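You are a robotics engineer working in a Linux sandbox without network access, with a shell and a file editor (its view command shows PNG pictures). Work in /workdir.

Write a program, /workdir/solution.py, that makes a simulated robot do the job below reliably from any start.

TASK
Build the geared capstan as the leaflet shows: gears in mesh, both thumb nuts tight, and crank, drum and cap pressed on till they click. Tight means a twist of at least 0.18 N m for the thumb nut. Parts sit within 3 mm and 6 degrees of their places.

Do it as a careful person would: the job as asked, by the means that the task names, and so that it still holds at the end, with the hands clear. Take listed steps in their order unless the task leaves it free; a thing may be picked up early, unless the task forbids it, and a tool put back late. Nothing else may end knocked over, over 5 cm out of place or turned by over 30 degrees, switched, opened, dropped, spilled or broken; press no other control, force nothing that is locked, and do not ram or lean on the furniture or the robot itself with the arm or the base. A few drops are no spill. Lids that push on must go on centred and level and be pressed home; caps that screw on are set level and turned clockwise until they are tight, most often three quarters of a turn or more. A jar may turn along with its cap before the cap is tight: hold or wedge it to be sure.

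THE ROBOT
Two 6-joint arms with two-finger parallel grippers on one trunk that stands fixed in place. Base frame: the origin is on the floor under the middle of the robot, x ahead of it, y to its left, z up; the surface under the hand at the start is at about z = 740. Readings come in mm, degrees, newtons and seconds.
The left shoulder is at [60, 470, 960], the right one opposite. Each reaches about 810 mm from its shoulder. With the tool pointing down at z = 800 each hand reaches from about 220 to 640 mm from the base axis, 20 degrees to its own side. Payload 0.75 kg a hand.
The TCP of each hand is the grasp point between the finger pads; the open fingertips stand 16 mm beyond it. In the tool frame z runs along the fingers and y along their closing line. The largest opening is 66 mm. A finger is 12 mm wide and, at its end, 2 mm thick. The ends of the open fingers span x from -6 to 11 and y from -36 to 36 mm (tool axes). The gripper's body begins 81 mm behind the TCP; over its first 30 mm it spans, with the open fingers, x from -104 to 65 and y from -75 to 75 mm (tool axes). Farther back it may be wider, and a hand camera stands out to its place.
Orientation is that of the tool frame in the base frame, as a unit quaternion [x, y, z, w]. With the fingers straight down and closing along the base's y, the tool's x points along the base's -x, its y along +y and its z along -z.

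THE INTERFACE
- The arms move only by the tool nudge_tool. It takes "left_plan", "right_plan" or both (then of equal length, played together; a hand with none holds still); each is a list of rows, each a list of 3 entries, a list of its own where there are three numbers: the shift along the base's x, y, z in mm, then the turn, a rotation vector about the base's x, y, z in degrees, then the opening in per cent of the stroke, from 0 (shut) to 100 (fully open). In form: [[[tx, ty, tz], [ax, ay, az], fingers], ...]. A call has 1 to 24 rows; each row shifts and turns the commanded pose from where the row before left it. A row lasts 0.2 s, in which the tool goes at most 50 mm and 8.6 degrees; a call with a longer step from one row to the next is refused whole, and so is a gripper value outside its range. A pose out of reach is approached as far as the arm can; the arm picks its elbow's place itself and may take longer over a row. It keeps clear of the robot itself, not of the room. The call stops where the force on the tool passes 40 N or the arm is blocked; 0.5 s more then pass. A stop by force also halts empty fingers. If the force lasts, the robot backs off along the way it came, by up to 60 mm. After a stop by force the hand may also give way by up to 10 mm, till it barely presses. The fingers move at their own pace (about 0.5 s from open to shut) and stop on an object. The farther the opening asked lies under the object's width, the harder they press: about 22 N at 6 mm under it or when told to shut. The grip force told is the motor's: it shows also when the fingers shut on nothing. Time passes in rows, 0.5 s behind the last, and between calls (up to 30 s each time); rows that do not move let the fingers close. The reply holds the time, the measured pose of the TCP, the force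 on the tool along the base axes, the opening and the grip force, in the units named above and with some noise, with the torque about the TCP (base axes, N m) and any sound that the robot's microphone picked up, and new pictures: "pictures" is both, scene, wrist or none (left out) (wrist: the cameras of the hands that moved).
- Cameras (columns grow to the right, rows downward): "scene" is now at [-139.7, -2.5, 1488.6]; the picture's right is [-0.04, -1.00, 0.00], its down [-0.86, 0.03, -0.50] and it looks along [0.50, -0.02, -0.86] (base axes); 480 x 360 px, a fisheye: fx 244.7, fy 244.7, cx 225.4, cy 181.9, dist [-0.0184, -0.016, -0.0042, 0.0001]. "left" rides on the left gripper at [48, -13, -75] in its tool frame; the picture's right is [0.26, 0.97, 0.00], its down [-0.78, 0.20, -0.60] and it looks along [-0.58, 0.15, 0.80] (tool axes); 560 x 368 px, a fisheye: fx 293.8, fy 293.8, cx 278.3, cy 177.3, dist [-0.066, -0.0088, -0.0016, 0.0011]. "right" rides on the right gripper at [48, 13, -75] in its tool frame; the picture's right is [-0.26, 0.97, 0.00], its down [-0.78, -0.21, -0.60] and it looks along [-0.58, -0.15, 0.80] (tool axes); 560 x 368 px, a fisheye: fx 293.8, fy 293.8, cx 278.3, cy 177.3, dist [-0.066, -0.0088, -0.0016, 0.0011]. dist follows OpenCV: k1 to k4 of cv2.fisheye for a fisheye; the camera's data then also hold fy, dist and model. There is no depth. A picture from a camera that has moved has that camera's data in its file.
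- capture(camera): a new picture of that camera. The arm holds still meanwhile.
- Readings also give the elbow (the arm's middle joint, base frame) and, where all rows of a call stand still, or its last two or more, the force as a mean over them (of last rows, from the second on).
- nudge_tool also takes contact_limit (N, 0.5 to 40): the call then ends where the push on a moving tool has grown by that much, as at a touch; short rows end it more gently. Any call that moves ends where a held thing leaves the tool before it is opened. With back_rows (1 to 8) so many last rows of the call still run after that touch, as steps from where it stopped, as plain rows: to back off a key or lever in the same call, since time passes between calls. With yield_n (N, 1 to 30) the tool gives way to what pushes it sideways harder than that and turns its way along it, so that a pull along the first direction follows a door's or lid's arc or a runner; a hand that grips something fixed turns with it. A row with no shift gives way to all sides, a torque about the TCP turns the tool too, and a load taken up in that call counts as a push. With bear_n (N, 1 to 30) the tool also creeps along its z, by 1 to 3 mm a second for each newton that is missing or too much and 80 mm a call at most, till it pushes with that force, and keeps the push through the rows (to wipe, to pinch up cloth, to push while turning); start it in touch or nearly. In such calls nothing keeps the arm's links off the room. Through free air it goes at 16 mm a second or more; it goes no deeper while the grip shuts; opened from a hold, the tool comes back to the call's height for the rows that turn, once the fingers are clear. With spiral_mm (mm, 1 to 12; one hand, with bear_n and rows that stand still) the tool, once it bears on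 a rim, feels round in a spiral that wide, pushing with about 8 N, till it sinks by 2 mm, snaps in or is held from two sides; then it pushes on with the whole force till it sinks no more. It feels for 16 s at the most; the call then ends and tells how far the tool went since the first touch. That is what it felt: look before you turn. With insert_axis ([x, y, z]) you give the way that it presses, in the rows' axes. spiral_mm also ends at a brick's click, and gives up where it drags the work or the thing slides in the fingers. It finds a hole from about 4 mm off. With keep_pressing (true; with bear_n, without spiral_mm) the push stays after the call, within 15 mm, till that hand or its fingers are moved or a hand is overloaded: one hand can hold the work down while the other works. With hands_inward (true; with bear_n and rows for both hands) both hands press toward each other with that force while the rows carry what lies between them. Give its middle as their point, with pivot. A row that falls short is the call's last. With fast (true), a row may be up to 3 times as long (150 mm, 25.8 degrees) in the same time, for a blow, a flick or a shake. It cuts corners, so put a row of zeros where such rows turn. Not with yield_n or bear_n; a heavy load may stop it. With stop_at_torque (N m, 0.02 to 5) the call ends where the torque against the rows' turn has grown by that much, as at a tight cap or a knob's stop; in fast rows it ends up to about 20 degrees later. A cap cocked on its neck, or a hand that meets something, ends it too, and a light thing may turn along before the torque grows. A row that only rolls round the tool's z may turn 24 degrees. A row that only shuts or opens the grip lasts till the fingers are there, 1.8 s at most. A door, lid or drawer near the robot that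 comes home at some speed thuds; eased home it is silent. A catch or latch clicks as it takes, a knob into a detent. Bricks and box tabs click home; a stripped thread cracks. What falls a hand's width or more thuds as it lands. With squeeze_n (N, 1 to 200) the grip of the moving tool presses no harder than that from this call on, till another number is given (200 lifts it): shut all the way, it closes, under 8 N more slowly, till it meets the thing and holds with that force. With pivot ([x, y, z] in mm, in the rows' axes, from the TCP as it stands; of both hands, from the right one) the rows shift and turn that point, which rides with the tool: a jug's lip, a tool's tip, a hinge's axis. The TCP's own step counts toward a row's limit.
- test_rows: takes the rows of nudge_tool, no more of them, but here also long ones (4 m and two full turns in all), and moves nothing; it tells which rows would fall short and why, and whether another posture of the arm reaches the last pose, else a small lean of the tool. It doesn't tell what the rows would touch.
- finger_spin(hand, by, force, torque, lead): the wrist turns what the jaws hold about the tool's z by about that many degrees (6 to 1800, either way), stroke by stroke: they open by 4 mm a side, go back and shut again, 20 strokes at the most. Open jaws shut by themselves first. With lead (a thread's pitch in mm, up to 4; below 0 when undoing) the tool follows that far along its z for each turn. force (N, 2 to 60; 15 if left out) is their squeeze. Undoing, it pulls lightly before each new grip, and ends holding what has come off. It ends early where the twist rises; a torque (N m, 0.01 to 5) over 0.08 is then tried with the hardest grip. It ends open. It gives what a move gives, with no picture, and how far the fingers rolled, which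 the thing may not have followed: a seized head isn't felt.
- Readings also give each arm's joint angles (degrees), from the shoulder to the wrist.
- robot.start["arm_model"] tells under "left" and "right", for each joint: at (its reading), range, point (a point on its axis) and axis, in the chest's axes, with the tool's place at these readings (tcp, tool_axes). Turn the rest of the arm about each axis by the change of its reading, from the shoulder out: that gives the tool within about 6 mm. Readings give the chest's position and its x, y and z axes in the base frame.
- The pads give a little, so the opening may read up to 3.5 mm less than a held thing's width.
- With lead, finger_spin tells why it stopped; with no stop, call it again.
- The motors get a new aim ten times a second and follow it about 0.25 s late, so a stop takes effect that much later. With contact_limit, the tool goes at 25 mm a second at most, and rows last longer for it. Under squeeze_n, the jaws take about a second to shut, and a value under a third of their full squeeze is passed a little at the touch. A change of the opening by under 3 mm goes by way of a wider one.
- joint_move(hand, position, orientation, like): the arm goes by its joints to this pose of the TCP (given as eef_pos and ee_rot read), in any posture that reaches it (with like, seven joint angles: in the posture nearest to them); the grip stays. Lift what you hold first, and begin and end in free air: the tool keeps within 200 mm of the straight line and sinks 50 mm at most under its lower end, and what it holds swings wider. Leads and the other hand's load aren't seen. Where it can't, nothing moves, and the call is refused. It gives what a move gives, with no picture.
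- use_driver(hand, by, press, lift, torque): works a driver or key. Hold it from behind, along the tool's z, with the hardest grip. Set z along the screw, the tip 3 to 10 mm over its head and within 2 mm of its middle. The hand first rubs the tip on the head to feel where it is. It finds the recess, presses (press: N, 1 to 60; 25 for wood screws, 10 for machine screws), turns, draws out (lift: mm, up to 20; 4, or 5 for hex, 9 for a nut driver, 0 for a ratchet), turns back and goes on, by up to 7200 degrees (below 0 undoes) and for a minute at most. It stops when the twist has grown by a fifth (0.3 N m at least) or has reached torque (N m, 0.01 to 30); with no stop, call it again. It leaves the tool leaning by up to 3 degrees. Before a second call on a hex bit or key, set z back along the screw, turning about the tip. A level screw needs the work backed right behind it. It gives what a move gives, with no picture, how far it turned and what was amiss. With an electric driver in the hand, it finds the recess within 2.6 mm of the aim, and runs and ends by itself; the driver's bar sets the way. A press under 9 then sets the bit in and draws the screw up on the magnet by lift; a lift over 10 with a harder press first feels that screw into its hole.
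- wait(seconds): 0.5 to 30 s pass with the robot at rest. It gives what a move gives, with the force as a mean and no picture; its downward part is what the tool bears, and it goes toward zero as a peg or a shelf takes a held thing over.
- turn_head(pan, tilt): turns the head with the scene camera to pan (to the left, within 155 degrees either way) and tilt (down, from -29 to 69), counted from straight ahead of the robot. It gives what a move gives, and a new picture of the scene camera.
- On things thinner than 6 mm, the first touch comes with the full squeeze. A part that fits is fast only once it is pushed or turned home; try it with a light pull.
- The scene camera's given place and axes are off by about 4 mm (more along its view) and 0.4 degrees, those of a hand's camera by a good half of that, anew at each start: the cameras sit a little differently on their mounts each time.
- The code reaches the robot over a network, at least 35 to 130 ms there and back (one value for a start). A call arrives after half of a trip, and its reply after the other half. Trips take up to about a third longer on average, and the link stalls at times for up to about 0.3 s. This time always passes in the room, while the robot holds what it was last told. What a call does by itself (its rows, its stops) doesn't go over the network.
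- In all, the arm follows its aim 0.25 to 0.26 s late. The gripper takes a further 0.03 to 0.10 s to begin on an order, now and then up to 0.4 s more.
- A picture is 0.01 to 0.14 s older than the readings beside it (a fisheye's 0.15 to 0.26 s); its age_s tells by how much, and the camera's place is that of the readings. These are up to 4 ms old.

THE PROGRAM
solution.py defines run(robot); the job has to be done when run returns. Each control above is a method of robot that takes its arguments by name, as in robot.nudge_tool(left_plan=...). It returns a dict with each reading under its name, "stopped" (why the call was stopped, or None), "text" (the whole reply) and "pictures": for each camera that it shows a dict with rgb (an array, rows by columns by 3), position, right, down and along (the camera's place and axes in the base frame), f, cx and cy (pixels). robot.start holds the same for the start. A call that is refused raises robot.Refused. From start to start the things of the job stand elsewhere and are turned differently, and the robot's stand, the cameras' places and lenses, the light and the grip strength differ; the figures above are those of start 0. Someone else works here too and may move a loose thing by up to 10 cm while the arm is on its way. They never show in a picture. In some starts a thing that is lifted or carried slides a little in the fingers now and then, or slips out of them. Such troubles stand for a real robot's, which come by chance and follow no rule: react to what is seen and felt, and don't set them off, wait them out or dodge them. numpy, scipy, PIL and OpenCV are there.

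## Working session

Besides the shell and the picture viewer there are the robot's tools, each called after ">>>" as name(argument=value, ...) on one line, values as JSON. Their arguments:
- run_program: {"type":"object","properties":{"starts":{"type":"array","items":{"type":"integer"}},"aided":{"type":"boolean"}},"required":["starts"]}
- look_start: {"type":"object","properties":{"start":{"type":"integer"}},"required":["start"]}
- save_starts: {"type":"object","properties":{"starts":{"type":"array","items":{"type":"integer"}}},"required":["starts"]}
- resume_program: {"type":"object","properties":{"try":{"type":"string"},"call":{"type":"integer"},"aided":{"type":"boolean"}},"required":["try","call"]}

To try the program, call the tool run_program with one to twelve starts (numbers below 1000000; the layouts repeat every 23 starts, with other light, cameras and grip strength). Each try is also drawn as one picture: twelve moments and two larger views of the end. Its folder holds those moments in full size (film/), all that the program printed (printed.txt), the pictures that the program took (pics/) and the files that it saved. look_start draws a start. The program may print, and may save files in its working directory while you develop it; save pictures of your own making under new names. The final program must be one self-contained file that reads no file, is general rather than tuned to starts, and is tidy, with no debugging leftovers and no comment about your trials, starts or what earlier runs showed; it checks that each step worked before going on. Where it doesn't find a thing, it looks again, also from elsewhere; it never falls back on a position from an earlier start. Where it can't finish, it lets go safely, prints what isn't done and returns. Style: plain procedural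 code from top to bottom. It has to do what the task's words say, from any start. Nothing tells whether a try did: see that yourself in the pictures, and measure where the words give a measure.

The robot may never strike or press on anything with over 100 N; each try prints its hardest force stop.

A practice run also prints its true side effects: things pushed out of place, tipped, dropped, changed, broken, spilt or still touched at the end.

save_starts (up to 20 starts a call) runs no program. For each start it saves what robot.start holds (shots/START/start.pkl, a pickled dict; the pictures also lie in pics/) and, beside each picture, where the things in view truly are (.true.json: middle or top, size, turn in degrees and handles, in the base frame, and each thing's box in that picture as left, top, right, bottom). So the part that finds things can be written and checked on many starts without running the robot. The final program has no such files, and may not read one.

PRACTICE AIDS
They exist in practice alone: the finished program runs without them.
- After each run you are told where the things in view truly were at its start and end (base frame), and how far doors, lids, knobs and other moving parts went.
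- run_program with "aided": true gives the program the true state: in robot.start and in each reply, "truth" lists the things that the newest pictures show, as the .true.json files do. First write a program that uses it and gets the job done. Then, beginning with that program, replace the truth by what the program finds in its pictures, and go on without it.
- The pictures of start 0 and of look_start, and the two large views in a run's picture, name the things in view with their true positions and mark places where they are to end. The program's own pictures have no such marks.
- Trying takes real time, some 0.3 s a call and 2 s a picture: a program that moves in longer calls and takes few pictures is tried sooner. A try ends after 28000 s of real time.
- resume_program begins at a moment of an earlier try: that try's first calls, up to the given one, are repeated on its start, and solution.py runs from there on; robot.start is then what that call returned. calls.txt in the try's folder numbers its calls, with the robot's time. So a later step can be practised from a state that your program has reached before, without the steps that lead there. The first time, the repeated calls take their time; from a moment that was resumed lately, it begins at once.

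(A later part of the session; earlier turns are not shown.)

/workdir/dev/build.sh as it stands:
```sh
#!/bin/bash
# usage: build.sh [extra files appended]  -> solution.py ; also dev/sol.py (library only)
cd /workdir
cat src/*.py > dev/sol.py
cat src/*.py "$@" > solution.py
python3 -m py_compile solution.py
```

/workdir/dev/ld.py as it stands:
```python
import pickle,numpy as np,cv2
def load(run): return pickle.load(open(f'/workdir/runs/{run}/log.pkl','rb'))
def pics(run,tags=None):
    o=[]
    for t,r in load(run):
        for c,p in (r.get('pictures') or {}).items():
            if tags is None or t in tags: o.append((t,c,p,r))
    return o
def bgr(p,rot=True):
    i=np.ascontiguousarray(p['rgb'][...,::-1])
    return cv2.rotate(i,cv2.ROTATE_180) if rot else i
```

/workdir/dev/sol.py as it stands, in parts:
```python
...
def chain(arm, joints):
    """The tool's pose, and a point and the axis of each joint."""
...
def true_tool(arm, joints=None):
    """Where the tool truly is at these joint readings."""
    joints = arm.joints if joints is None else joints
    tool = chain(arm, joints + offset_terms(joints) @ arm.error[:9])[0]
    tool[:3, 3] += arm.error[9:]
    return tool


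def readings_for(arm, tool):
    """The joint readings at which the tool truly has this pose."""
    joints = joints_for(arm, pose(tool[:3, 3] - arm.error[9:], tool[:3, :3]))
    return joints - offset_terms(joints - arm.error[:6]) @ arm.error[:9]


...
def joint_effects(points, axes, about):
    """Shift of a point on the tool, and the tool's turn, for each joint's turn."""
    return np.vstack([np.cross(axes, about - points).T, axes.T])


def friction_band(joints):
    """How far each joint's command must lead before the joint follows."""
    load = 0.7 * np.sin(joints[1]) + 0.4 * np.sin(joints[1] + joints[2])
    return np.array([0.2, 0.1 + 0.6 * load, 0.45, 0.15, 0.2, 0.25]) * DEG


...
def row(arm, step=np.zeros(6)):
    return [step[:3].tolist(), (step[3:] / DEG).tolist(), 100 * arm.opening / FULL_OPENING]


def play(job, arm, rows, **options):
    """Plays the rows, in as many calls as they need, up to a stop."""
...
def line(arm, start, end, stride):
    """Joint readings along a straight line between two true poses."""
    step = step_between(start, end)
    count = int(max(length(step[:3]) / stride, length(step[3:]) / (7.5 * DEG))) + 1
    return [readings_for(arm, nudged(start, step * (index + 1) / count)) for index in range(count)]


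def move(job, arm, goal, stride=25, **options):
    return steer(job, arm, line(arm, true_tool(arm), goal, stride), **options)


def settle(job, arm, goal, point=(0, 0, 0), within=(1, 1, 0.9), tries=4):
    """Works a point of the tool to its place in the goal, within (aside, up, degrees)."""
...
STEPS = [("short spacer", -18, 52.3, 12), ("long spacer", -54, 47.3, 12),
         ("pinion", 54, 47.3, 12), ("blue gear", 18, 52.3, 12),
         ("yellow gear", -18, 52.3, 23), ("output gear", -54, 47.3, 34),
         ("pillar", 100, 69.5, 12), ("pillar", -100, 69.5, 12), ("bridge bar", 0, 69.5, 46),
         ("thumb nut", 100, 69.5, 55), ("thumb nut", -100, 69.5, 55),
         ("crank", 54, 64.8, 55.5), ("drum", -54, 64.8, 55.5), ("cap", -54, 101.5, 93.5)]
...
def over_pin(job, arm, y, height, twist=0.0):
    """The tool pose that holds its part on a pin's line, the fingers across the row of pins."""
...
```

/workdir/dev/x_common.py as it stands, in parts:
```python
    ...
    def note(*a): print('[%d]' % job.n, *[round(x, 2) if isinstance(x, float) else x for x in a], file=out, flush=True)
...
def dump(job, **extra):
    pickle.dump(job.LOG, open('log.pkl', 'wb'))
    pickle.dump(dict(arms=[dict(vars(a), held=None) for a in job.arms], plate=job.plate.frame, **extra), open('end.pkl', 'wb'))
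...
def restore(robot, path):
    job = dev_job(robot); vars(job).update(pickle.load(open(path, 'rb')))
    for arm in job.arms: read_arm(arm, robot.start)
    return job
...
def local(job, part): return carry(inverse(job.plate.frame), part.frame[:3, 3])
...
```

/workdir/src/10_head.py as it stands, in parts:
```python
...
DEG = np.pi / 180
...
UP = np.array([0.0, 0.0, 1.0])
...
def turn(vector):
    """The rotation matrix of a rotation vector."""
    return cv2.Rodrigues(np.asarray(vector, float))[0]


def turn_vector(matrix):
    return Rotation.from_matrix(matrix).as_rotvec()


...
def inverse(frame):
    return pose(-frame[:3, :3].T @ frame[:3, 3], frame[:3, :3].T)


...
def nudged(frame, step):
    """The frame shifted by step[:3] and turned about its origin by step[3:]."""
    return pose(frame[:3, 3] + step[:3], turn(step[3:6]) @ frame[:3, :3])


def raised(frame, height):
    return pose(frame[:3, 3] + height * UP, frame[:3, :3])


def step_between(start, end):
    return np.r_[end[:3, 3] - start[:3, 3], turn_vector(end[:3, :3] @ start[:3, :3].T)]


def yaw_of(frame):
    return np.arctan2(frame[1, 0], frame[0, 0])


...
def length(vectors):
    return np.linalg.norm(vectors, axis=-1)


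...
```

View /workdir/runs/014_start0/film.png

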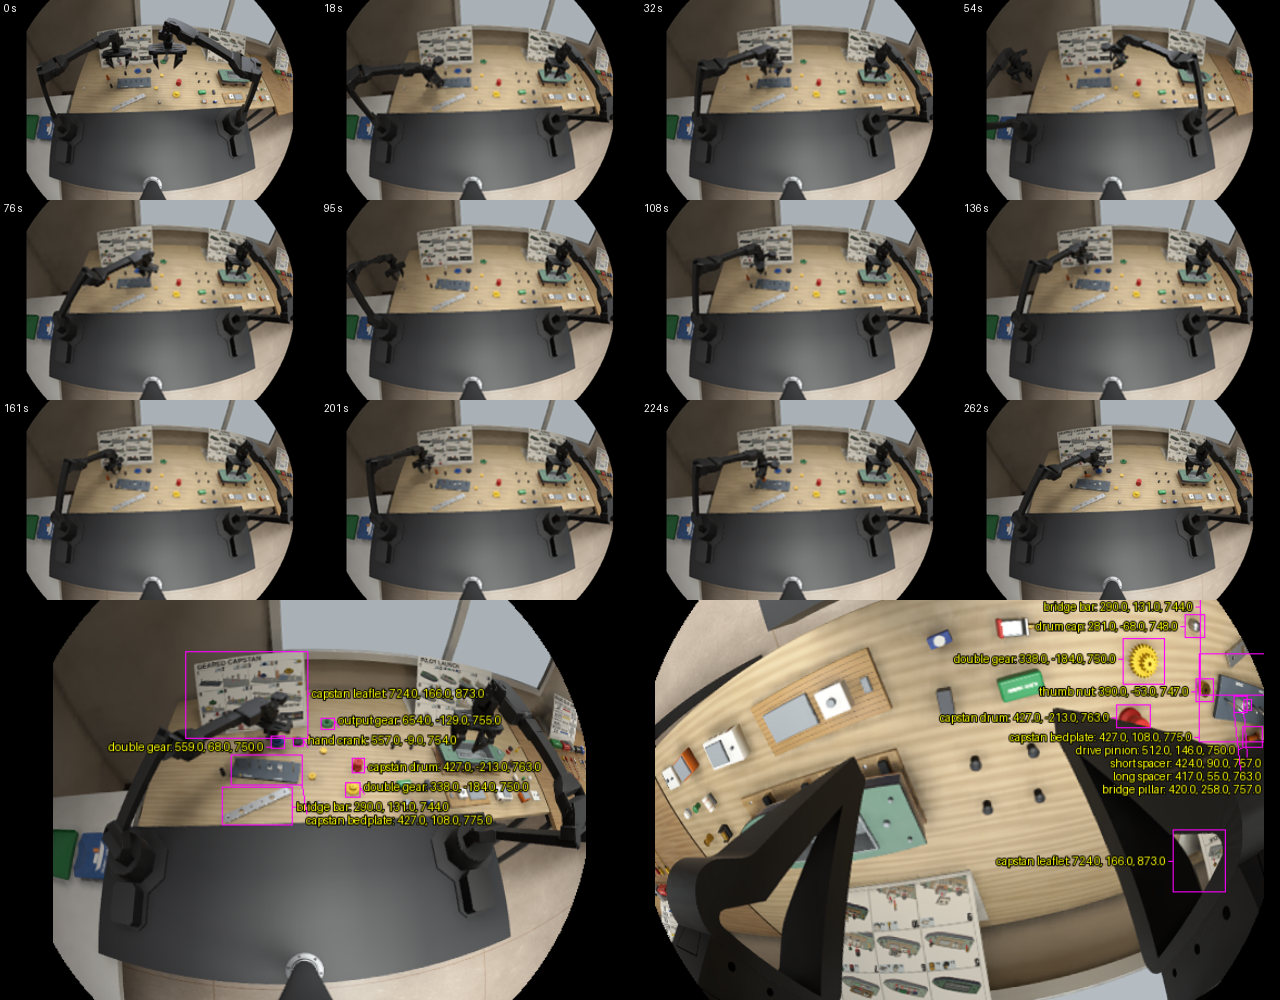

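```bash
cd /workdir/dev; cat fric2.py fric3.py fric4.py; python3 - <<'E'
from ld import *
L=load('014_start0')
for t,r in L[19:25]:
    print(r['n'],r['control'],{k:(v if 'plan' not in k else np.round([x[0]+x[1] for x in v],2).tolist()[:3]) for k,v in r['arguments'].items()})
    print('   ',r['left_eef_pos'],r['left_joint angles'],r['left_wrist_force'],r['left_moment'])
print(L[21][1]['text'][:1500]); print(L[21][1].keys())
E
```

```text
from fric import *
from scipy.optimize import least_squares
for run in ('006_start8','006_start10','006_start13'):
    h='left'
    Ls=[r for t,r in load(run) if 'clock' in r][18:]
    QM=[ik(h,r[h+'_eef_pos'],Rot.from_quat(r[h+'_ee_rot']).as_matrix()) for r in Ls]
    F=np.array([r[h+'_wrist_force'] for r in Ls]); M=np.array([r[h+'_moment'] for r in Ls])
    Js=[jac(h,q) for q in QM]; G=np.array([grav(h,q) for q in QM])
    def errs(x):
        return np.array([np.degrees(ik(h,r['cmd'][h]['p']+x[:3],rv(x[3:6])@r['cmd'][h]['R'])-q) for r,q in zip(Ls,QM)])
    for mode in ('pinv','arm3','full','arm3w'):
        def res(x):
            E=errs(x); tau=E*x[6:12]+G*x[12]
            o=[]
            for J,t,f,q in zip(Js,tau,F,QM):
                Jp=J[:3]/1000
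                if mode=='pinv': g=np.linalg.pinv(Jp.T)@t
                elif mode=='arm3': g=np.linalg.solve(Jp[:,:3].T,t[:3])
                elif mode=='arm3w':
                    p,R,P,A=fk(h,q,True); g=np.linalg.solve(np.cross(A[:3],P[3]-P[:3])/1000,t[:3])
                else: g=np.linalg.solve(np.vstack([Jp,J[3:]]).T,t)[:3]
                o.append(f+g)
            return np.r_[np.ravel(o),x[3:6]*.01,x[9:12]*.01]
        s=least_squares(res,np.r_[np.zeros(6),2,2,2,.3,.3,.1,0],loss='soft_l1')
        print(run,mode,s.x,np.median(np.abs(s.fun)).round(2))
from fric import *
h='left'
for run in ('006_start8','006_start13'):
  Ls=[r for t,r in load(run) if t=='fric']
  for part in (Ls[:40],Ls[40:]):
    QM=np.array([ik(h,r[h+'_eef_pos'],Rot.from_quat(r[h+'_ee_rot']).as_matrix()) for r in part])
    QC=np.array([ik(h,r['cmd'][h]['p'],r['cmd'][h]['R']) for r in part])
    E=np.degrees(QC-QM)
    W=np.array([r[h+'_wrist_force']+r[h+'_moment'] for r in part])
    T=np.array([(jac(h,q)*np.array([1e-3]*3+[1]*3)[:,None]).T[:,:3]@w[:3] for q,w in zip(QM,W)])
    X=np.c_[E,np.ones(40)]
    for nm,Y in (('tau',T),('M',W[:,3:])):
        c=np.linalg.lstsq(X,Y,rcond=None)[0]; print(nm,'res',np.std(Y-X@c,axis=0),'sd',np.std(Y,axis=0)); 
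        if run=='006_start8': print(c.T)
    print('e pct',np.percentile(E,[5,95],axis=0).tolist().__repr__()[:0],np.percentile(E,5,axis=0),np.percentile(E,95,axis=0))
from fric import *
from scipy.optimize import least_squares
h='left'
for run in ('006_start8','006_start10','006_start13'):
    Ls=[r for t,r in load(run) if 'clock' in r][19:]
    QM=np.array([ik(h,r[h+'_eef_pos'],Rot.from_quat(r[h+'_ee_rot']).as_matrix()) for r in Ls]); G=np.array([grav(h,q) for q in QM])
    D=np.degrees(np.diff(QM,axis=0)); mv=np.abs(D)>.3; sg=np.sign(D)
    def res(x,raw=False):
        E=np.array([np.degrees(ik(h,r['cmd'][h]['p']+x[:3],rv(x[3:6])@r['cmd'][h]['R'])-q) for r,q in zip(Ls,QM)])[1:]
        g=G[1:]; pred=sg*(x[6:12]+x[12:18]*np.abs(g))+x[18:24]*g
        e=(E-pred)*mv
        return e if raw else np.r_[e.ravel(),x[12:]*.2]
    s=least_squares(res,np.zeros(24),loss='soft_l1',f_scale=.1); x=s.x; e=res(x,True)
    print(run,'off',x[:6],'\n a',x[6:12],'c',x[12:18],'sag',x[18:],'\n res',np.array([np.percentile(np.abs(e[mv[:,j],j]),80) for j in range(6)]))
print(G.min(0),G.max(0))
for q,g in list(zip(QM,G))[::25]: p,R,P,A=fk(h,q,True); print(g,np.hypot(*(P[3]-P[0])[:2]),np.hypot(*(P[2]-P[0])[:2]),np.hypot(*(p-P[0])[:2]))
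125 nudge_tool {'left_plan': [[4.46, -3.69, 6.18, -0.57, -0.68, -0.0]]}
    [434.8, 160.1, 824.3] [39.5, 36.0, 0.0, 82.5, 0.3, 61.9, -61.8] [0.0, 1.6, -4.7] [-0.08, -0.09, -0.09]
126 nudge_tool {'left_plan': [[0.98, -0.59, 1.88, -0.18, -0.22, 0.02]]}
    [436.4, 158.3, 827.5] [39.5, 36.0, 0.0, 81.9, 0.3, 62.5, -61.8] [-2.2, 1.9, -4.7] [-0.07, -0.08, -0.03]
127 nudge_tool {'left_plan': [[0.0, 0.0, 0.0, 0.0, 0.0, 0.0], [0.0, 0.0, 0.0, 0.0, 0.0, 0.0], [0.0, 0.0, 0.0, 0.0, 0.0, 0.0]], 'bear_n': 8, 'spiral_mm': 4}
    [443.4, 154.6, 823.5] [39.1, 36.6, 0.0, 81.7, 0.9, 60.1, -63.1] [-3.5, 2.8, 12.3] [0.18, 0.43, -0.05]
128 nudge_tool {'left_plan': [[0.0, 0.0, 0.0, 0.0, 0.0, 0.0]], 'pictures': 'wrist'}
    [443.5, 154.5, 823.5] [39.1, 36.6, 0.0, 81.7, 0.9, 60.1, -63.1] [-3.9, 2.4, 11.5] [0.15, 0.39, -0.06]
129 nudge_tool {'left_plan': [[0.0, 0.0, 0.0, 0.0, 0.0, 0.0], [0.0, 0.0, 0.0, 0.0, 0.0, 0.0], [0.0, 0.0, 0.0, 0.0, 0.0, 0.0]], 'bear_n': 10}
    [444.1, 154.0, 823.7] [39.1, 36.6, 0.0, 81.7, 0.8, 59.9, -63.1] [-2.7, 2.0, 13.7] [0.22, 0.42, -0.07]
130 nudge_tool {'left_plan': [[0.0, 0.0, 0.0, 0.0, 0.0, 0.0]], 'pictures': 'wrist'}
    [444.2, 153.9, 823.7] [39.1, 36.6, 0.0, 81.7, 0.8, 59.9, -63.1] [-1.9, 0.3, 11.6] [0.18, 0.41, -0.06]
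clock: 242.5
left_eef_pos: [443.4, 154.6, 823.5]
left_ee_rot: [0.776, 0.631, -0.004, 0.016]
left_wrist_force: [-3.5, 2.8, 12.3]
left_mean force: [-1.29, -1.2, 10.04]
left_moment: [0.18, 0.43, -0.05]
left_width: 14.6
left_grip_force: 22.1
left_joint angles: [39.1, 36.6, 0.0, 81.7, 0.9, 60.1, -63.1]
left_elbow: [235.9, 327.1, 1164.7]
right_eef_pos: [265.8, -438.6, 1046.8]
right_ee_rot: [0.005, 1.0, -0.006, 0.01]
right_wrist_force: [0.2, -0.7, 0.3]
right_mean force: [0.08, 0.06, 0.04]
right_moment: [0.01, 0.02, 0.0]
right_width: 66.0
right_grip_force: 0.0
right_joint angles: [9.6, -29.3, 0.0, 120.1, -0.9, 88.3, 10.1]
right_elbow: [-32.8, -486.1, 1251.0]
left joints allow a turn about the tool's z of: [110.0, -230.0]
the left tool went since the first touch: [1.7, 0.5, -1.5]
chest position: [-0.2, -0.1, 960.1]
chest axes: [[1.0, 0.0, 0.0003], [0.0, 1.0, 0.0], [-0.0003, 0.0, 1.0]]
head pan, tilt: [-2.1, 59.9]
dict_keys(['stopped', 'text', 'clock', 'left_eef_pos', 'left_ee_rot', 'left_wrist_force', 'left_mean force', 'left_moment', 'left_width', 'left_grip_force', 'left_joint angles', 'left_elbow', 'right_eef_pos', 'right_ee_rot', 'right_wrist_force', 'right_mean force', 'right_moment', 'right_width', 'right_grip_force', 'right_joint angles', 'right_elbow', "left joints allow a turn about the tool's z of", 'the left tool went since the first touch', 'chest position', 'chest axes', 'head pan, tilt', 'truth', 'pictures', 'control', 'arguments', 'n', 'arms'])
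```

```bash
cd /workdir/dev; cat fric.py kin.py; python3 fric2.py | tail -12; python3 fric3.py | tail -40; python3 fric4.py | head -12
```

```text
from explib import *; from ld import *
np.set_printoptions(precision=2,suppress=True,linewidth=170)
def grav(h,q):
    p,R,P,A=fk(h,q,True)
    e=P[2];w=P[3];s=P[0]
    ms=[(0.8,(s+e)/2+0.15*(e-s),1),(0.75,(e+w)/2,2),(0.95,w+R[:,2]*85,5)]
    t=np.zeros(6)
    for m,c,last in ms:
        for j in range(last+1): t[j]+=A[j]@np.cross((c-P[j])/1000,[0,0,-9.81*m])
    return t
def data(run,h='left'):
    o=[]
    for t,r in load(run):
        if h+'_eef_pos' not in r: continue
        qm=ik(h,r[h+'_eef_pos'],Rot.from_quat(r[h+'_ee_rot']).as_matrix()); c=r['cmd'][h]; qc=ik(h,c['p'],c['R'])
        J=jac(h,qm); J[:3]/=1000
        tau=J.T@np.r_[r[h+'_wrist_force'],r[h+'_moment']]
        o.append((t,qm,qc,tau,grav(h,qm)))
    return o
if __name__=='__main__':
  for run in ('006_start8','006_start10','006_start13'):
    D=data(run)[12:]
    E=np.degrees([d[2]-d[1] for d in D]); T=np.array([d[3] for d in D]); G=np.array([d[4] for d in D])
    for j in range(6):
        X=np.c_[T[:,j],G[:,j],np.ones(len(D))]; c=np.linalg.lstsq(X,E[:,j],rcond=None)[0]
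        print(run,j,c,'res',np.std(E[:,j]-X@c).round(3),'range',E[:,j].min().round(2),E[:,j].max().round(2),'tau',T[:,j].min().round(2),T[:,j].max().round(2))
  D=data('006_start8')
  for i in range(len(D)-80,len(D)-62): print('dc',np.degrees(D[i][2]-D[i-1][2]),'dm',np.degrees(D[i][1]-D[i-1][1]),'e',np.degrees(D[i][2]-D[i][1]))
import numpy as np
from scipy.spatial.transform import Rotation as Rot
# nominal chain, zero pose derived from arm_model
def rotv(v):
    t=np.sqrt(v@v)
    if t<1e-12: return np.eye(3)
    k=v/t; K=np.array([[0,-k[2],k[1]],[k[2],0,-k[0]],[-k[1],k[0],0]])
    return np.eye(3)+np.sin(t)*K+(1-np.cos(t))*K@K
JJ=[0,1,3,4,5,6]
class Arm:
    def __init__(s,start,h):
        m=start['arm_model'][h]; c=np.array(start['chest position']); 
        s.at=np.radians(np.array(m['at'])[JJ]); s.pt=np.array(m['point'])[JJ]+c; s.ax=np.array(m['axis'])[JJ]
        s.ax/=np.linalg.norm(s.ax,axis=1)[:,None]
        s.tcp=np.array(m['tcp'])+c; s.R=Rot.from_matrix(np.array(m['tool_axes']).T).as_matrix()
        s.rng=np.radians(np.array(m['range'])[JJ])
    def fk(s,q,full=False):
        R=np.eye(3); t=np.zeros(3); P=[];A=[]
        for i in range(6):
            p=R@s.pt[i]+t; a=R@s.ax[i]; P.append(p);A.append(a)
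            Q=rotv(a*(q[i]-s.at[i])); R=Q@R; t=Q@(t-p)+p
        p=R@s.tcp+t; R=R@s.R
        if full: return p,R,np.array(P),np.array(A)
        return p,R
    def jac(s,q):
        p,R,P,A=s.fk(q,True)
        return np.vstack([np.cross(A,p-P).T,A.T])
    def ik(s,p,R,q=None,it=50):
        q=(s.at if q is None else q).copy()
        W=np.array([1,1,1,200,200,200.])
        for _ in range(it):
            p0,R0=s.fk(q); e=np.r_[p-p0,Rot.from_matrix(R@R0.T).as_rotvec()]*W
            if np.abs(e).max()<1e-3: break
            J=s.jac(q)*W[:,None]
            d=np.linalg.solve(J.T@J+25*np.eye(6),J.T@e); d*=min(1,0.3/np.abs(d).max())
            q=np.clip(q+d,s.rng[:,0],s.rng[:,1])
        return q,np.linalg.norm(e)
006_start8 pinv [-0.03  2.33  5.71 -1.3   0.42  0.62  1.58  2.07  9.27  2.    7.03  0.    0.29] 1.63
006_start8 arm3 [-30.71 -45.5   21.42 -16.03   9.28  -1.41   0.09   1.25   2.42   0.     0.     0.     0.27] 2.61
006_start8 full [14.   12.48 15.24  0.55 -1.87  1.77  0.23  2.3   1.2  -0.38 -1.2   0.31  0.04] 1.44
006_start8 arm3w [13.78  7.55 13.13 -1.43 -1.25  1.06  0.04  2.66  0.71  0.    0.    0.    0.29] 1.54
006_start10 pinv [-0.3   1.31  6.59 -0.81  0.4   0.84  1.24  2.26  8.47  1.48  6.21  0.    0.46] 1.87
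006_start10 arm3 [ 2.76 -2.56  9.32 -1.58 -1.35 -1.16  0.82  1.69  1.59  0.    0.    0.    0.28] 2.65
006_start10 full [10.55  5.9  15.13  0.25 -1.74  1.35  0.46  2.39  0.98 -0.49 -1.36  0.35 -0.04] 1.77
006_start10 arm3w [ -0.15 -13.73  12.11  -4.31   0.55   0.95   0.65   2.88   0.38   0.     0.     0.     0.19] 1.8
006_start13 pinv [ 0.15  1.94  5.15 -0.94  0.59  1.64  1.28  2.26  8.56  1.64  6.86  0.    0.47] 1.7
006_start13 arm3 [ 3.2  -2.75 10.77 -2.93 -0.43 -0.06  0.1   1.72  1.55  0.    0.    0.    0.34] 2.75
006_start13 full [12.55  6.19 14.18  0.2  -2.4   1.07  0.36  2.53  1.12 -0.35 -2.15  0.31 -0.01] 1.81
006_start13 arm3w [13.71  0.53 13.55 -2.38 -1.46  1.37  0.04  2.91  0.37  0.    0.    0.    0.23] 1.75
tau res [0.23 0.49 0.81 0.08 0.53 0.  ] sd [0.34 1.17 3.57 0.11 2.74 0.  ]
[[-0.92 -0.1  -0.18 -0.45 -0.15 -0.55 -0.38]
 [ 1.   -0.88 -3.51  1.72 -1.46  0.56 -3.13]
 [ 1.58  1.5  -5.89  2.9  -4.03  0.86 -4.9 ]
 [-0.36 -0.03 -0.1  -0.15 -0.11 -0.15 -0.13]
 [ 1.02  1.84 -3.53  1.83 -2.8   0.48 -2.84]
 [-0.    0.   -0.    0.   -0.    0.    0.  ]]
M res [0.05 0.05 0.04] sd [0.09 0.09 0.09]
[[-0.01  0.03  0.09 -0.26 -0.11 -0.06  0.24]
 [-0.15  0.09  0.23 -0.07  0.06 -0.07  0.25]
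 [-0.    0.   -0.04  0.16 -0.05  0.27  0.02]]
e pct  [-0.47 -1.04 -2.12 -0.13  0.3  -0.79] [ 0.16  0.96 -0.5   0.58  1.05  0.2 ]
tau res [0.2  0.19 0.54 0.11 0.31 0.  ] sd [0.33 0.64 2.4  0.18 1.28 0.  ]
[[-1.01  0.15  0.18 -0.75  0.07 -0.3  -0.42]
 [ 0.17 -1.25 -2.43 -0.09 -0.78 -0.39  0.11]
 [ 0.58  0.82 -5.39  0.92 -1.75 -0.18 -3.79]
 [-0.53  0.12  0.12 -0.38  0.04 -0.16 -0.27]
 [ 0.29  1.14 -2.15  0.62 -0.7   0.08 -2.43]
 [-0.    0.    0.   -0.   -0.    0.    0.  ]]
M res [0.05 0.07 0.05] sd [0.07 0.09 0.07]
[[ 0.03  0.01  0.09 -0.17 -0.06 -0.    0.08]
 [-0.07  0.08  0.17 -0.05 -0.08  0.01 -0.06]
 [ 0.03 -0.03 -0.04  0.2   0.02  0.19  0.1 ]]
e pct  [-0.79  0.38 -0.84  0.15 -0.8  -1.58] [-0.07  1.58  0.25  0.79 -0.2  -0.19]
tau res [0.27 0.47 0.73 0.1  0.5  0.  ] sd [0.37 1.09 3.36 0.13 2.6  0.  ]
M res [0.06 0.05 0.04] sd [0.08 0.07 0.09]
e pct  [-0.41 -1.08 -1.85 -0.39  0.31 -0.58] [ 0.31  0.82 -0.29  0.19  1.34  0.4 ]
tau res [0.15 0.19 0.42 0.09 0.25 0.  ] sd [0.34 0.55 2.19 0.19 1.2  0.  ]
M res [0.04 0.05 0.04] sd [0.06 0.07 0.07]
e pct  [-0.7   0.42 -0.89 -0.43 -0.72 -1.08] [ 0.39  1.51  0.24  0.63 -0.04  0.5 ]
006_start8 off [ 0.49  0.8   7.4  -0.87 -0.56 -0.1 ] 
 a [ 0.18  0.13 -0.29  0.14  0.16  0.31] c [ 0.    0.08  0.24  0.09 -0.76 -0.  ] sag [ 0.   -0.15 -0.07 -0.13 -0.91  0.  ] 
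 res [0.18 0.19 0.33 0.25 0.31 0.36]
006_start10 off [ 1.5  -1.09  9.1  -0.89 -0.9  -0.07] 
 a [ 0.32  0.14 -0.2   0.12  0.14  0.36] c [-0.    0.07  0.2   0.43 -0.23  0.  ] sag [ 0.   -0.15 -0.15 -1.12 -1.09  0.  ] 
 res [0.24 0.21 0.44 0.27 0.38 0.38]
006_start13 off [ 1.47 -0.33  7.81 -0.78 -0.9  -0.1 ] 
 a [0.29 0.09 0.18 0.09 0.04 0.3 ] c [-0.    0.08  0.06  0.24 -0.4  -0.  ] sag [ 0.   -0.14 -0.12 -0.42 -1.37  0.  ] 
 res [0.19 0.23 0.43 0.33 0.42 0.34]
[ 0.    3.82  2.89 -0.22 -0.06 -0.  ] [0.   9.66 3.87 0.07 0.38 0.  ]
[ 0.    8.88  3.82  0.   -0.   -0.  ] 526.1575563388653 232.40959812095946 526.1470516880239
[ 0.    8.98  3.78  0.    0.01 -0.  ] 528.81680141723 238.97333878594608 531.0770377261665
```

```bash
cd /workdir; cat > dev/x_j.py <<'E'
def jcmd(job, arm, aims, **options):
    rows = []; command = chain(arm, arm.joints + arm.lag)[0]
    for aim in aims:
        a = chain(arm, aim)[0]; rows.append(row(arm, step_between(command, a))); command = a
    r = play(job, arm, rows, **options); arm.lag = aims[-1] - arm.joints
    return r
def run(robot):
    job = restore(robot, '/workdir/runs/014_start0/state_126.pkl'); L = job.builder
    try:
        move(job, L, raised(true_tool(L), 15), 5)
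        for j, s in ((4, .12), (0, .06), (3, .15), (1, .15), (2, .12)):
            q0 = L.joints.copy(); c = L.joints + L.lag; p0 = local(job, L.held)
            job.note('joint', j, 'lag', L.lag / DEG)
            for sg in [1] * 7 + [-1] * 14 + [1] * 7:
                if j == 1: sg = -sg
                c = c + sg * s * DEG * np.eye(6)[j]
                r = jcmd(job, L, [c])
                job.note(round((c - q0)[j] / DEG, 2), (L.joints - q0) / DEG, local(job, L.held) - p0, r['left_wrist_force'], r['left_moment'])
    finally: dump(job)
E
dev/build.sh dev/x_common.py dev/x_j.py
```

```text
(no output)
```

>>> resume_program(try="014_start0", call=126, aided=true)

```text
start 0: the program ran to its end; ended at 334 s after 141 calls; force stops 0; side effects: gc drive is still touched; picture: runs/015_start0/film.png
truly, at the start (base frame, mm): drive pinion middle [499.0, 296.0, 766.0], turned 101.0 degrees; double gear middle [560.0, 74.0, 750.0], turned -122.0 degrees; double gear middle [338.0, -184.0, 750.0], turned -10.0 degrees; output gear middle [654.0, -129.0, 755.0], turned -44.0 degrees; short spacer middle [427.0, 482.0, 745.0], turned 41.0 degrees; long spacer middle [592.0, 168.0, 751.0], turned -11.0 degrees; bridge pillar middle [531.0, 165.0, 757.0], turned 109.0 degrees; bridge pillar middle [420.0, 258.0, 757.0], turned 25.0 degrees; bridge bar middle [290.0, 131.0, 744.0], turned -64.0 degrees; thumb nut middle [501.0, -101.0, 747.0], turned 5.0 degrees; thumb nut middle [390.0, -53.0, 747.0], turned 23.0 degrees; hand crank middle [557.0, -9.0, 754.0], turned 88.0 degrees; capstan drum middle [427.0, -213.0, 763.0], turned -134.0 degrees; drum cap middle [281.0, -68.0, 748.0], turned -72.0 degrees; capstan bedplate middle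 [445.0, 100.0, 775.0], turned -90.0 degrees; capstan leaflet middle [724.0, 166.0, 873.0], turned -87.0 degrees
truly, at the end (base frame, mm): drive pinion middle [441.0, 153.0, 842.0], turned -29.0 degrees; double gear middle [560.0, 74.0, 750.0], turned -122.0 degrees; double gear middle [338.0, -184.0, 750.0], turned -10.0 degrees; output gear middle [654.0, -129.0, 755.0], turned -44.0 degrees; short spacer middle [424.0, 90.0, 757.0], turned -97.0 degrees; long spacer middle [417.0, 55.0, 763.0], turned -144.0 degrees; bridge pillar middle [531.0, 165.0, 757.0], turned 109.0 degrees; bridge pillar middle [420.0, 258.0, 757.0], turned 25.0 degrees; bridge bar middle [290.0, 131.0, 744.0], turned -64.0 degrees; thumb nut middle [390.0, -53.0, 747.0], turned 23.0 degrees; hand crank middle [557.0, -9.0, 754.0], turned 88.0 degrees; capstan drum middle [427.0, -213.0, 763.0], turned -134.0 degrees; drum cap middle [281.0, -68.0, 748.0], turned -72.0 degrees; capstan bedplate middle [427.0, 108.0, 775.0], turned -100.0 degrees; capstan leaflet middle [724.0, 166.0, 873.0], turned -87.0 degrees; steering servo middle [265.0, -450.0, 753.0], turned -82.0 degrees
```

```bash
cd /workdir; cat > dev/pj.py <<'E'
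import sys,re,numpy as np,cv2
txt=open(sys.argv[1]).read().split('joint')[1:]
im=np.full((300*len(txt),1200,3),255,np.uint8)
cols=[(0,0,255),(0,160,0),(255,0,0),(200,0,200),(0,150,220),(120,120,120)]
for k,b in enumerate(txt):
    ls=b.strip().split('\n'); print(ls[0])
    D=np.array([[float(x) for x in re.findall(r'-?\d+\.?\d*',l)] for l in ls[1:] if len(re.findall(r'-?\d+\.?\d*',l))>10])
    def pl(y,x0,sc,c):
        p=np.c_[x0+np.arange(len(y))*13,k*300+150-y*sc].astype(np.int32); cv2.polylines(im,[p],False,c,1,cv2.LINE_AA)
    for x0 in (10,410,810): cv2.line(im,(x0,k*300+150),(x0+380,k*300+150),(200,200,200))
    pl(D[:,1],10,100,(0,0,0))
    for j in range(6): pl(D[:,2+j],10,100,cols[j])
    for j in range(3): pl(D[:,8+j],410,15,cols[j]); pl(D[:,11+j],810,8,cols[j])
cv2.imwrite('/workdir/dev/v.png',im)
E
python3 dev/pj.py runs/015_start0/notes.txt; head -16 runs/015_start0/notes.txt
```

```text
4 lag [-0.1  -0.62  0.14 -0.03  0.06  0.02]
0 lag [ 0.03 -0.15  0.79  0.02 -0.25  0.13]
3 lag [ 0.3   0.04  0.82 -0.11 -0.44  0.21]
1 lag [ 0.25  0.15  0.83 -0.01 -0.12  0.11]
2 lag [ 0.3  -0.    0.86 -0.26 -0.53  0.26]
[127] joint 4 lag [-0.1  -0.62  0.14 -0.03  0.06  0.02]
[128] 0.18 [-0.01 -0.14 -0.06  0.    0.2  -0.01] [-0.1  -0.02  1.5 ] [-1.0, 1.2, -5.0] [-0.08, -0.06, -0.01]
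[129] 0.3 [-0.03 -0.1  -0.26  0.03  0.47 -0.05] [-0.12 -0.16  2.1 ] [-0.5, 1.9, -5.4] [-0.1, -0.06, -0.08]
[130] 0.42 [-0.06 -0.29 -0.16  0.1   0.31 -0.1 ] [ 0.37 -0.35  3.2 ] [7.9, -5.0, -3.0] [0.02, 0.13, -0.05]
[131] 0.54 [-0.06 -0.3  -0.17  0.1   0.34 -0.1 ] [ 0.37 -0.35  3.4 ] [5.1, -3.6, -4.7] [0.04, 0.09, -0.07]
[132] 0.66 [-0.05 -0.25 -0.25 -0.05  0.85 -0.04] [-1.42  0.09  3.31] [3.0, -2.5, -4.3] [0.0, -0.14, 0.0]
[133] 0.78 [-0.06 -0.26 -0.29 -0.05  0.91 -0.04] [-1.41 -0.01  3.61] [3.6, -2.1, -4.0] [-0.03, -0.13, 0.0]
[134] 0.9 [-0.06 -0.24 -0.34 -0.05  0.94 -0.05] [-1.29 -0.09  3.71] [6.4, -4.9, -3.5] [0.08, 0.0, -0.03]
[135] 0.78 [-0.03 -0.29 -0.29 -0.2   0.85  0.05] [-1.25 -0.39  3.9 ] [4.3, -1.6, -3.9] [0.03, -0.1, -0.03]
[136] 0.66 [-0.04 -0.3  -0.32 -0.2   0.89  0.04] [-1.24 -0.49  4.1 ] [3.7, -1.9, -3.4] [0.03, -0.05, -0.09]
[137] 0.54 [-0.1  -0.3  -0.37 -0.05  1.02 -0.08] [-1.45 -0.32  4.31] [-1.8, 1.6, -4.6] [-0.02, -0.13, -0.04]
[138] 0.42 [-0.03 -0.34 -0.32 -0.2   0.92  0.05] [-1.25 -0.39  4.4 ] [-2.3, 3.1, -3.7] [0.01, -0.04, -0.09]
[139] 0.3 [-0.06 -0.35 -0.68 -0.12  1.05 -0.02] [ 0.27 -1.32  6.19] [0.1, 1.0, -2.7] [0.07, 0.07, -0.07]
[140] 0.18 [-0.05 -0.4  -0.61 -0.17  0.8   0.01] [ 0.84 -1.74  6.29] [1.0, -0.3, -1.9] [0.03, 0.15, -0.08]
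[141] 0.06 [-0.07 -0.32 -0.72 -0.1   0.59 -0.03] [ 2.09 -2.31  6.18] [5.0, -2.8, -2.3] [0.03, 0.1, -0.06]
[142] -0.06 [-0.08 -0.32 -0.75 -0.1   0.62 -0.04] [ 2.11 -2.41  6.28] [-2.6, 2.8, -3.0] [-0.13, -0.07, -0.08]
```

View /workdir/dev/v.png

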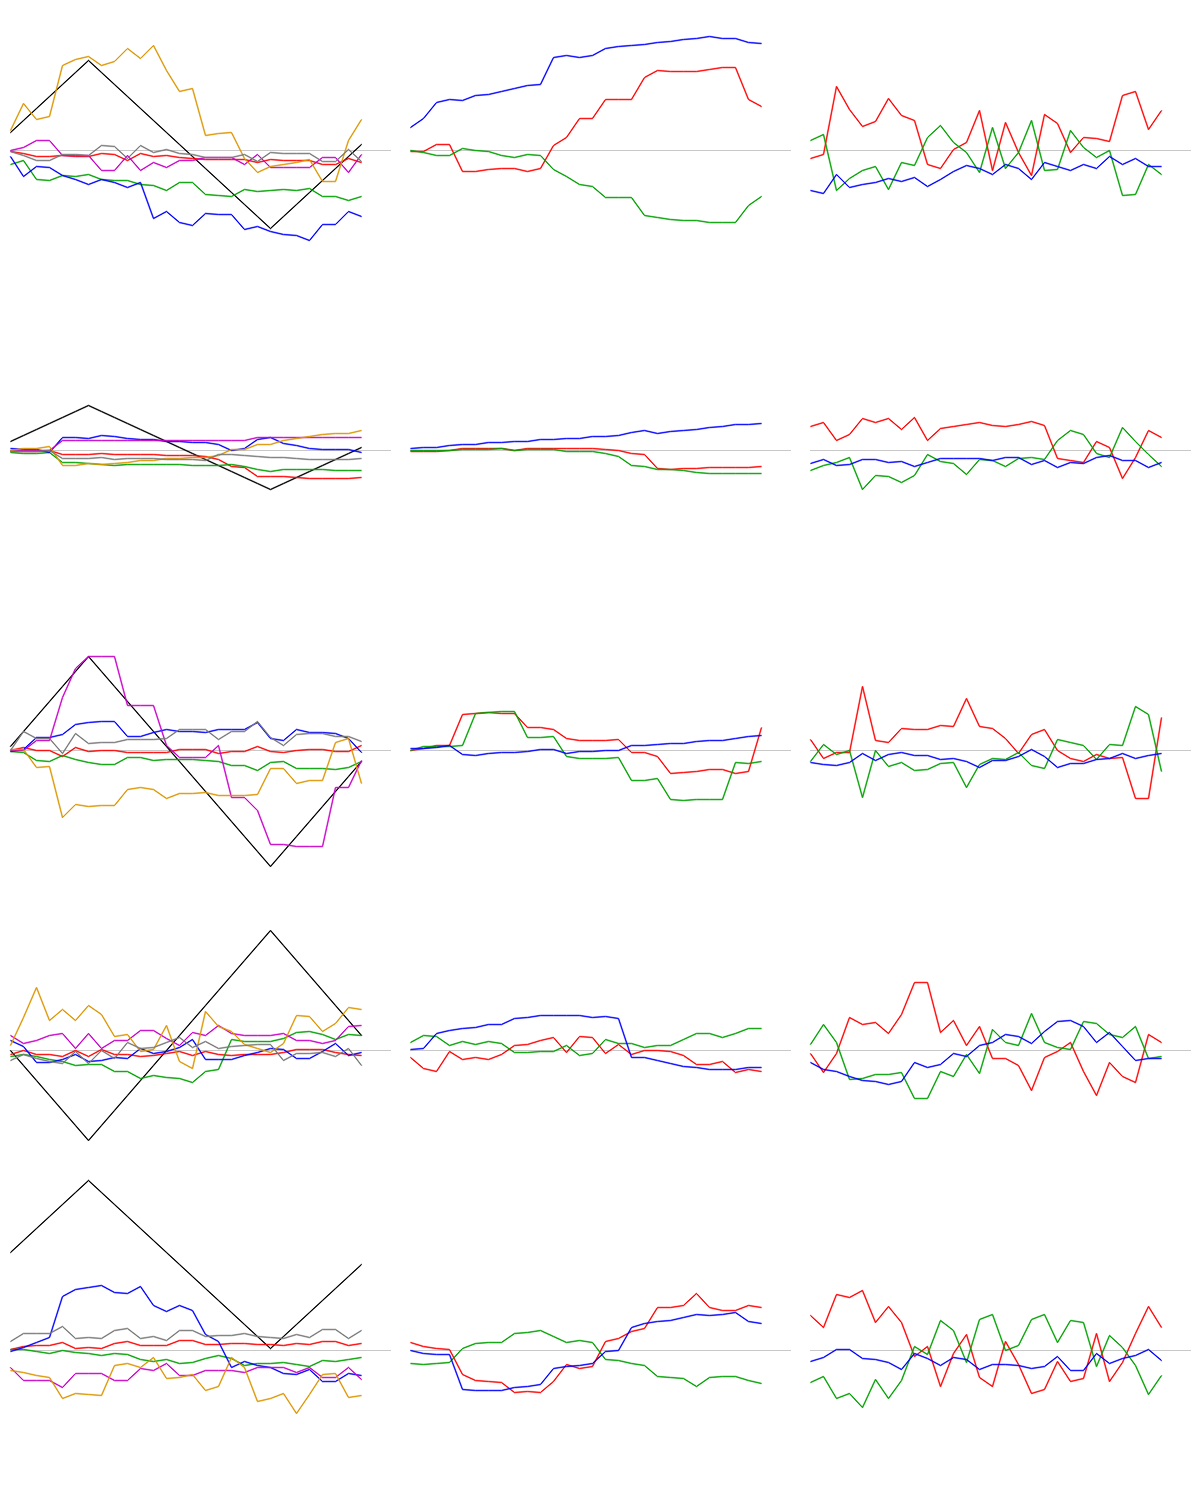

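```bash
cd /workdir; cat > dev/x_j.py <<'E'
STIFFNESS = np.array([43, 265, 227, 10.4, 37.1, 10.4])
def jcmd(job, arm, aims, **options):
    rows = []; command = chain(arm, arm.joints + arm.lag)[0]
    for aim in aims:
        a = chain(arm, aim)[0]; rows.append(row(arm, step_between(command, a))); command = a
    r = play(job, arm, rows, **options); arm.lag = aims[-1] - arm.joints
    return r
def bear(job, arm, goal, force, rock, trim):
    foot = arm.held.frame[:3, 3]
    _, points, axes = chain(arm, arm.joints + arm.error[:6])
    effects = joint_effects(points, axes, foot)
    aim = readings_for(arm, goal)
    lead = -effects[2] / 1000 * force / STIFFNESS
    lead[1:3] += friction_band(arm.joints)[1:3]
    wrist = np.linalg.inv(effects[:2, 3:5])
    side = np.zeros(6); side[3:5] = wrist @ trim
    swing = np.zeros(6); swing[4] = rock / length(effects[:2, 4])
    start = arm.joints + arm.lag
    end = aim + lead + side
    n = 10 if rock else 4
    aims = [start + (end - start) * min((i + 1) / 3, 1) + swing * np.sin(2 * np.pi * (i + 1) / 5) for i in range(n)]
    return jcmd(job, arm, aims)
def run(robot):
    job = restore(robot, '/workdir/runs/014_start0/state_126.pkl'); L = job.builder
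    name, y, tip, seat = STEPS[2]
    try:
        for trial, off in enumerate([(0, 0), (0, 0), (1, 0), (0, 1), (-1, 0), (0, -1)]):
            job.note('--- trial', off); sh = job.plate.frame[:3, :3] @ np.r_[off, 0]
            at = lambda z: nudged(over_pin(job, L, y, z), np.r_[sh, 0, 0, 0])
            if trial:
                move(job, L, at(tip + 12), 5, touching=True); move(job, L, at(tip + 3), 5); settle(job, L, at(tip + 3), L.grip[:3, 3], (1, 1.5, 0.9))
            trim = np.zeros(2)
            for k in range(6):
                r = bear(job, L, at(tip - 0.5), 3, 0 if k == 0 else 3, trim)
                p = local(job, L.held)
                job.note(k, p - [0, y, tip], 'tilt', turn_vector(job.plate.frame[:3, :3].T @ L.held.frame[:3, :3] @ turn(-yaw_of(inverse(job.plate.frame) @ L.held.frame) * UP))[:2] / DEG, 'F', r['left_wrist_force'], 'lag', L.lag / DEG, 'trim', trim)
                if p[2] < tip - 2.5: break
                trim += 0.7 * ((at(0) @ L.grip)[:2, 3] - L.held.frame[:2, 3])
    finally: dump(job)
E
dev/build.sh dev/x_common.py dev/x_j.py
```

```text
(no output)
```

>>> resume_program(try="014_start0", call=126)

```text
start 0: the program ran to its end; ended at 273 s after 33 calls; force stops 0; side effects: gc drive is still touched; picture: runs/016_start0/film.png
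truly, at the start (base frame, mm): drive pinion middle [499.0, 296.0, 766.0], turned 101.0 degrees; double gear middle [560.0, 74.0, 750.0], turned -122.0 degrees; double gear middle [338.0, -184.0, 750.0], turned -10.0 degrees; output gear middle [654.0, -129.0, 755.0], turned -44.0 degrees; short spacer middle [427.0, 482.0, 745.0], turned 41.0 degrees; long spacer middle [592.0, 168.0, 751.0], turned -11.0 degrees; bridge pillar middle [531.0, 165.0, 757.0], turned 109.0 degrees; bridge pillar middle [420.0, 258.0, 757.0], turned 25.0 degrees; bridge bar middle [290.0, 131.0, 744.0], turned -64.0 degrees; thumb nut middle [501.0, -101.0, 747.0], turned 5.0 degrees; thumb nut middle [390.0, -53.0, 747.0], turned 23.0 degrees; hand crank middle [557.0, -9.0, 754.0], turned 88.0 degrees; capstan drum middle [427.0, -213.0, 763.0], turned -134.0 degrees; drum cap middle [281.0, -68.0, 748.0], turned -72.0 degrees; capstan bedplate middle [445.0, 100.0, 775.0], turned -90.0 degrees; capstan leaflet middle [724.0, 166.0, 873.0], turned -87.0 degrees
truly, at the end (base frame, mm): drive pinion middle [436.0, 162.0, 810.0], turned -29.0 degrees; double gear middle [560.0, 74.0, 750.0], turned -122.0 degrees; double gear middle [338.0, -184.0, 750.0], turned -10.0 degrees; output gear middle [654.0, -129.0, 755.0], turned -44.0 degrees; short spacer middle [424.0, 90.0, 757.0], turned -97.0 degrees; long spacer middle [417.0, 55.0, 763.0], turned -143.0 degrees; bridge pillar middle [531.0, 165.0, 757.0], turned 109.0 degrees; bridge pillar middle [420.0, 258.0, 757.0], turned 25.0 degrees; bridge bar middle [290.0, 131.0, 744.0], turned -64.0 degrees; thumb nut middle [390.0, -53.0, 747.0], turned 23.0 degrees; hand crank middle [557.0, -9.0, 754.0], turned 88.0 degrees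; capstan drum middle [427.0, -213.0, 763.0], turned -134.0 degrees; drum cap middle [281.0, -68.0, 748.0], turned -72.0 degrees; capstan bedplate middle [427.0, 108.0, 775.0], turned -100.0 degrees; capstan leaflet middle [724.0, 166.0, 873.0], turned -87.0 degrees; steering servo middle [265.0, -450.0, 753.0], turned -82.0 degrees
```

```bash
cd /workdir; cat runs/016_start0/notes.txt
```

```text
[126] --- trial (0, 0)
[127] 0 [ 0.32 -0.26 -0.19] tilt [0.12 0.01] F [0.1, 1.0, 4.1] lag [ 0.06  0.84  0.89 -0.17 -0.23 -0.03] trim [0. 0.]
[128] 1 [-0.06  0.18 -2.09] tilt [0.12 0.01] F [3.4, -2.4, 2.3] lag [ 0.04  0.76  0.63 -0.17  0.18  0.02] trim [-0.23  0.21]
[129] 2 [-0.29  0.34 -3.08] tilt [0.12 0.01] F [-0.1, 1.5, 0.7] lag [ 0.03  0.71  0.5  -0.2   0.34  0.01] trim [-0.24  0.07]
[129] --- trial (0, 0)
[133] 0 [-0.53  0.52 -0.48] tilt [0.11 0.17] F [-2.3, 2.8, 6.7] lag [-0.02  0.91  0.69 -0.07 -0.23 -0.08] trim [0. 0.]
[134] 1 [-0.28  0.5  -6.19] tilt [0.04 0.09] F [-3.5, 3.3, 1.7] lag [-0.04  0.41  0.38 -0.08  0.56 -0.03] trim [ 0.26 -0.43]
[134] --- trial (1, 0)
[137] 0 [-0.3   0.7  -3.58] tilt [0.2 0.1] F [1.7, -3.2, 3.0] lag [ 0.06  0.76  0.29 -0.2   0.34  0.06] trim [0. 0.]
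[137] --- trial (0, 1)
[143] 0 [-0.12  0.81 -2.38] tilt [ 0.06 -0.24] F [2.2, -0.6, 4.1] lag [ 0.11  0.88  0.33 -0.25  0.53 -0.03] trim [0. 0.]
[144] 1 [-0.37  0.83 -5.48] tilt [ 0.13 -0.15] F [-3.2, 2.3, 0.4] lag [ 0.13  0.54  0.29 -0.24  0.81  0.09] trim [0.07 0.1 ]
[144] --- trial (-1, 0)
[150] 0 [-0.88  0.38 -0.19] tilt [-0.1  -0.25] F [3.5, -2.9, 4.1] lag [-0.03  1.17  0.28 -0.09  0.38 -0.08] trim [0. 0.]
[151] 1 [-0.52  0.64 -0.69] tilt [-0.1  -0.25] F [2.2, -0.9, 4.3] lag [-0.08  1.09  0.32 -0.17  0.42 -0.13] trim [-0.17 -0.26]
[152] 2 [-0.14  0.81 -1.39] tilt [-0.1  -0.25] F [0.0, -0.4, 2.1] lag [-0.12  0.98  0.37 -0.33  0.5  -0.08] trim [-0.62 -0.65]
[153] 3 [-0.26  0.79 -1.7 ] tilt [-0.28 -0.1 ] F [3.7, -1.2, 1.9] lag [-0.22  0.93  0.39 -0.3   0.55 -0.15] trim [-1.35 -1.11]
[154] 4 [-0.28  0.89 -1.8 ] tilt [-0.28 -0.1 ] F [5.5, -2.8, 2.6] lag [-0.23  0.93  0.36 -0.49  0.62  0.  ] trim [-1.99 -1.58]
[155] 5 [-0.35  0.93 -1.9 ] tilt [-0.36 -0.02] F [5.7, -1.9, 1.2] lag [-0.28  0.92  0.36 -0.59  0.64  0.05] trim [-2.63 -2.12]
[155] --- trial (0, -1)
[159] 0 [-0.46  0.72 -3.38] tilt [0.12 0.01] F [3.7, -1.9, 2.9] lag [-0.1   0.82  0.22 -0.17  0.46 -0.03] trim [0. 0.]
```

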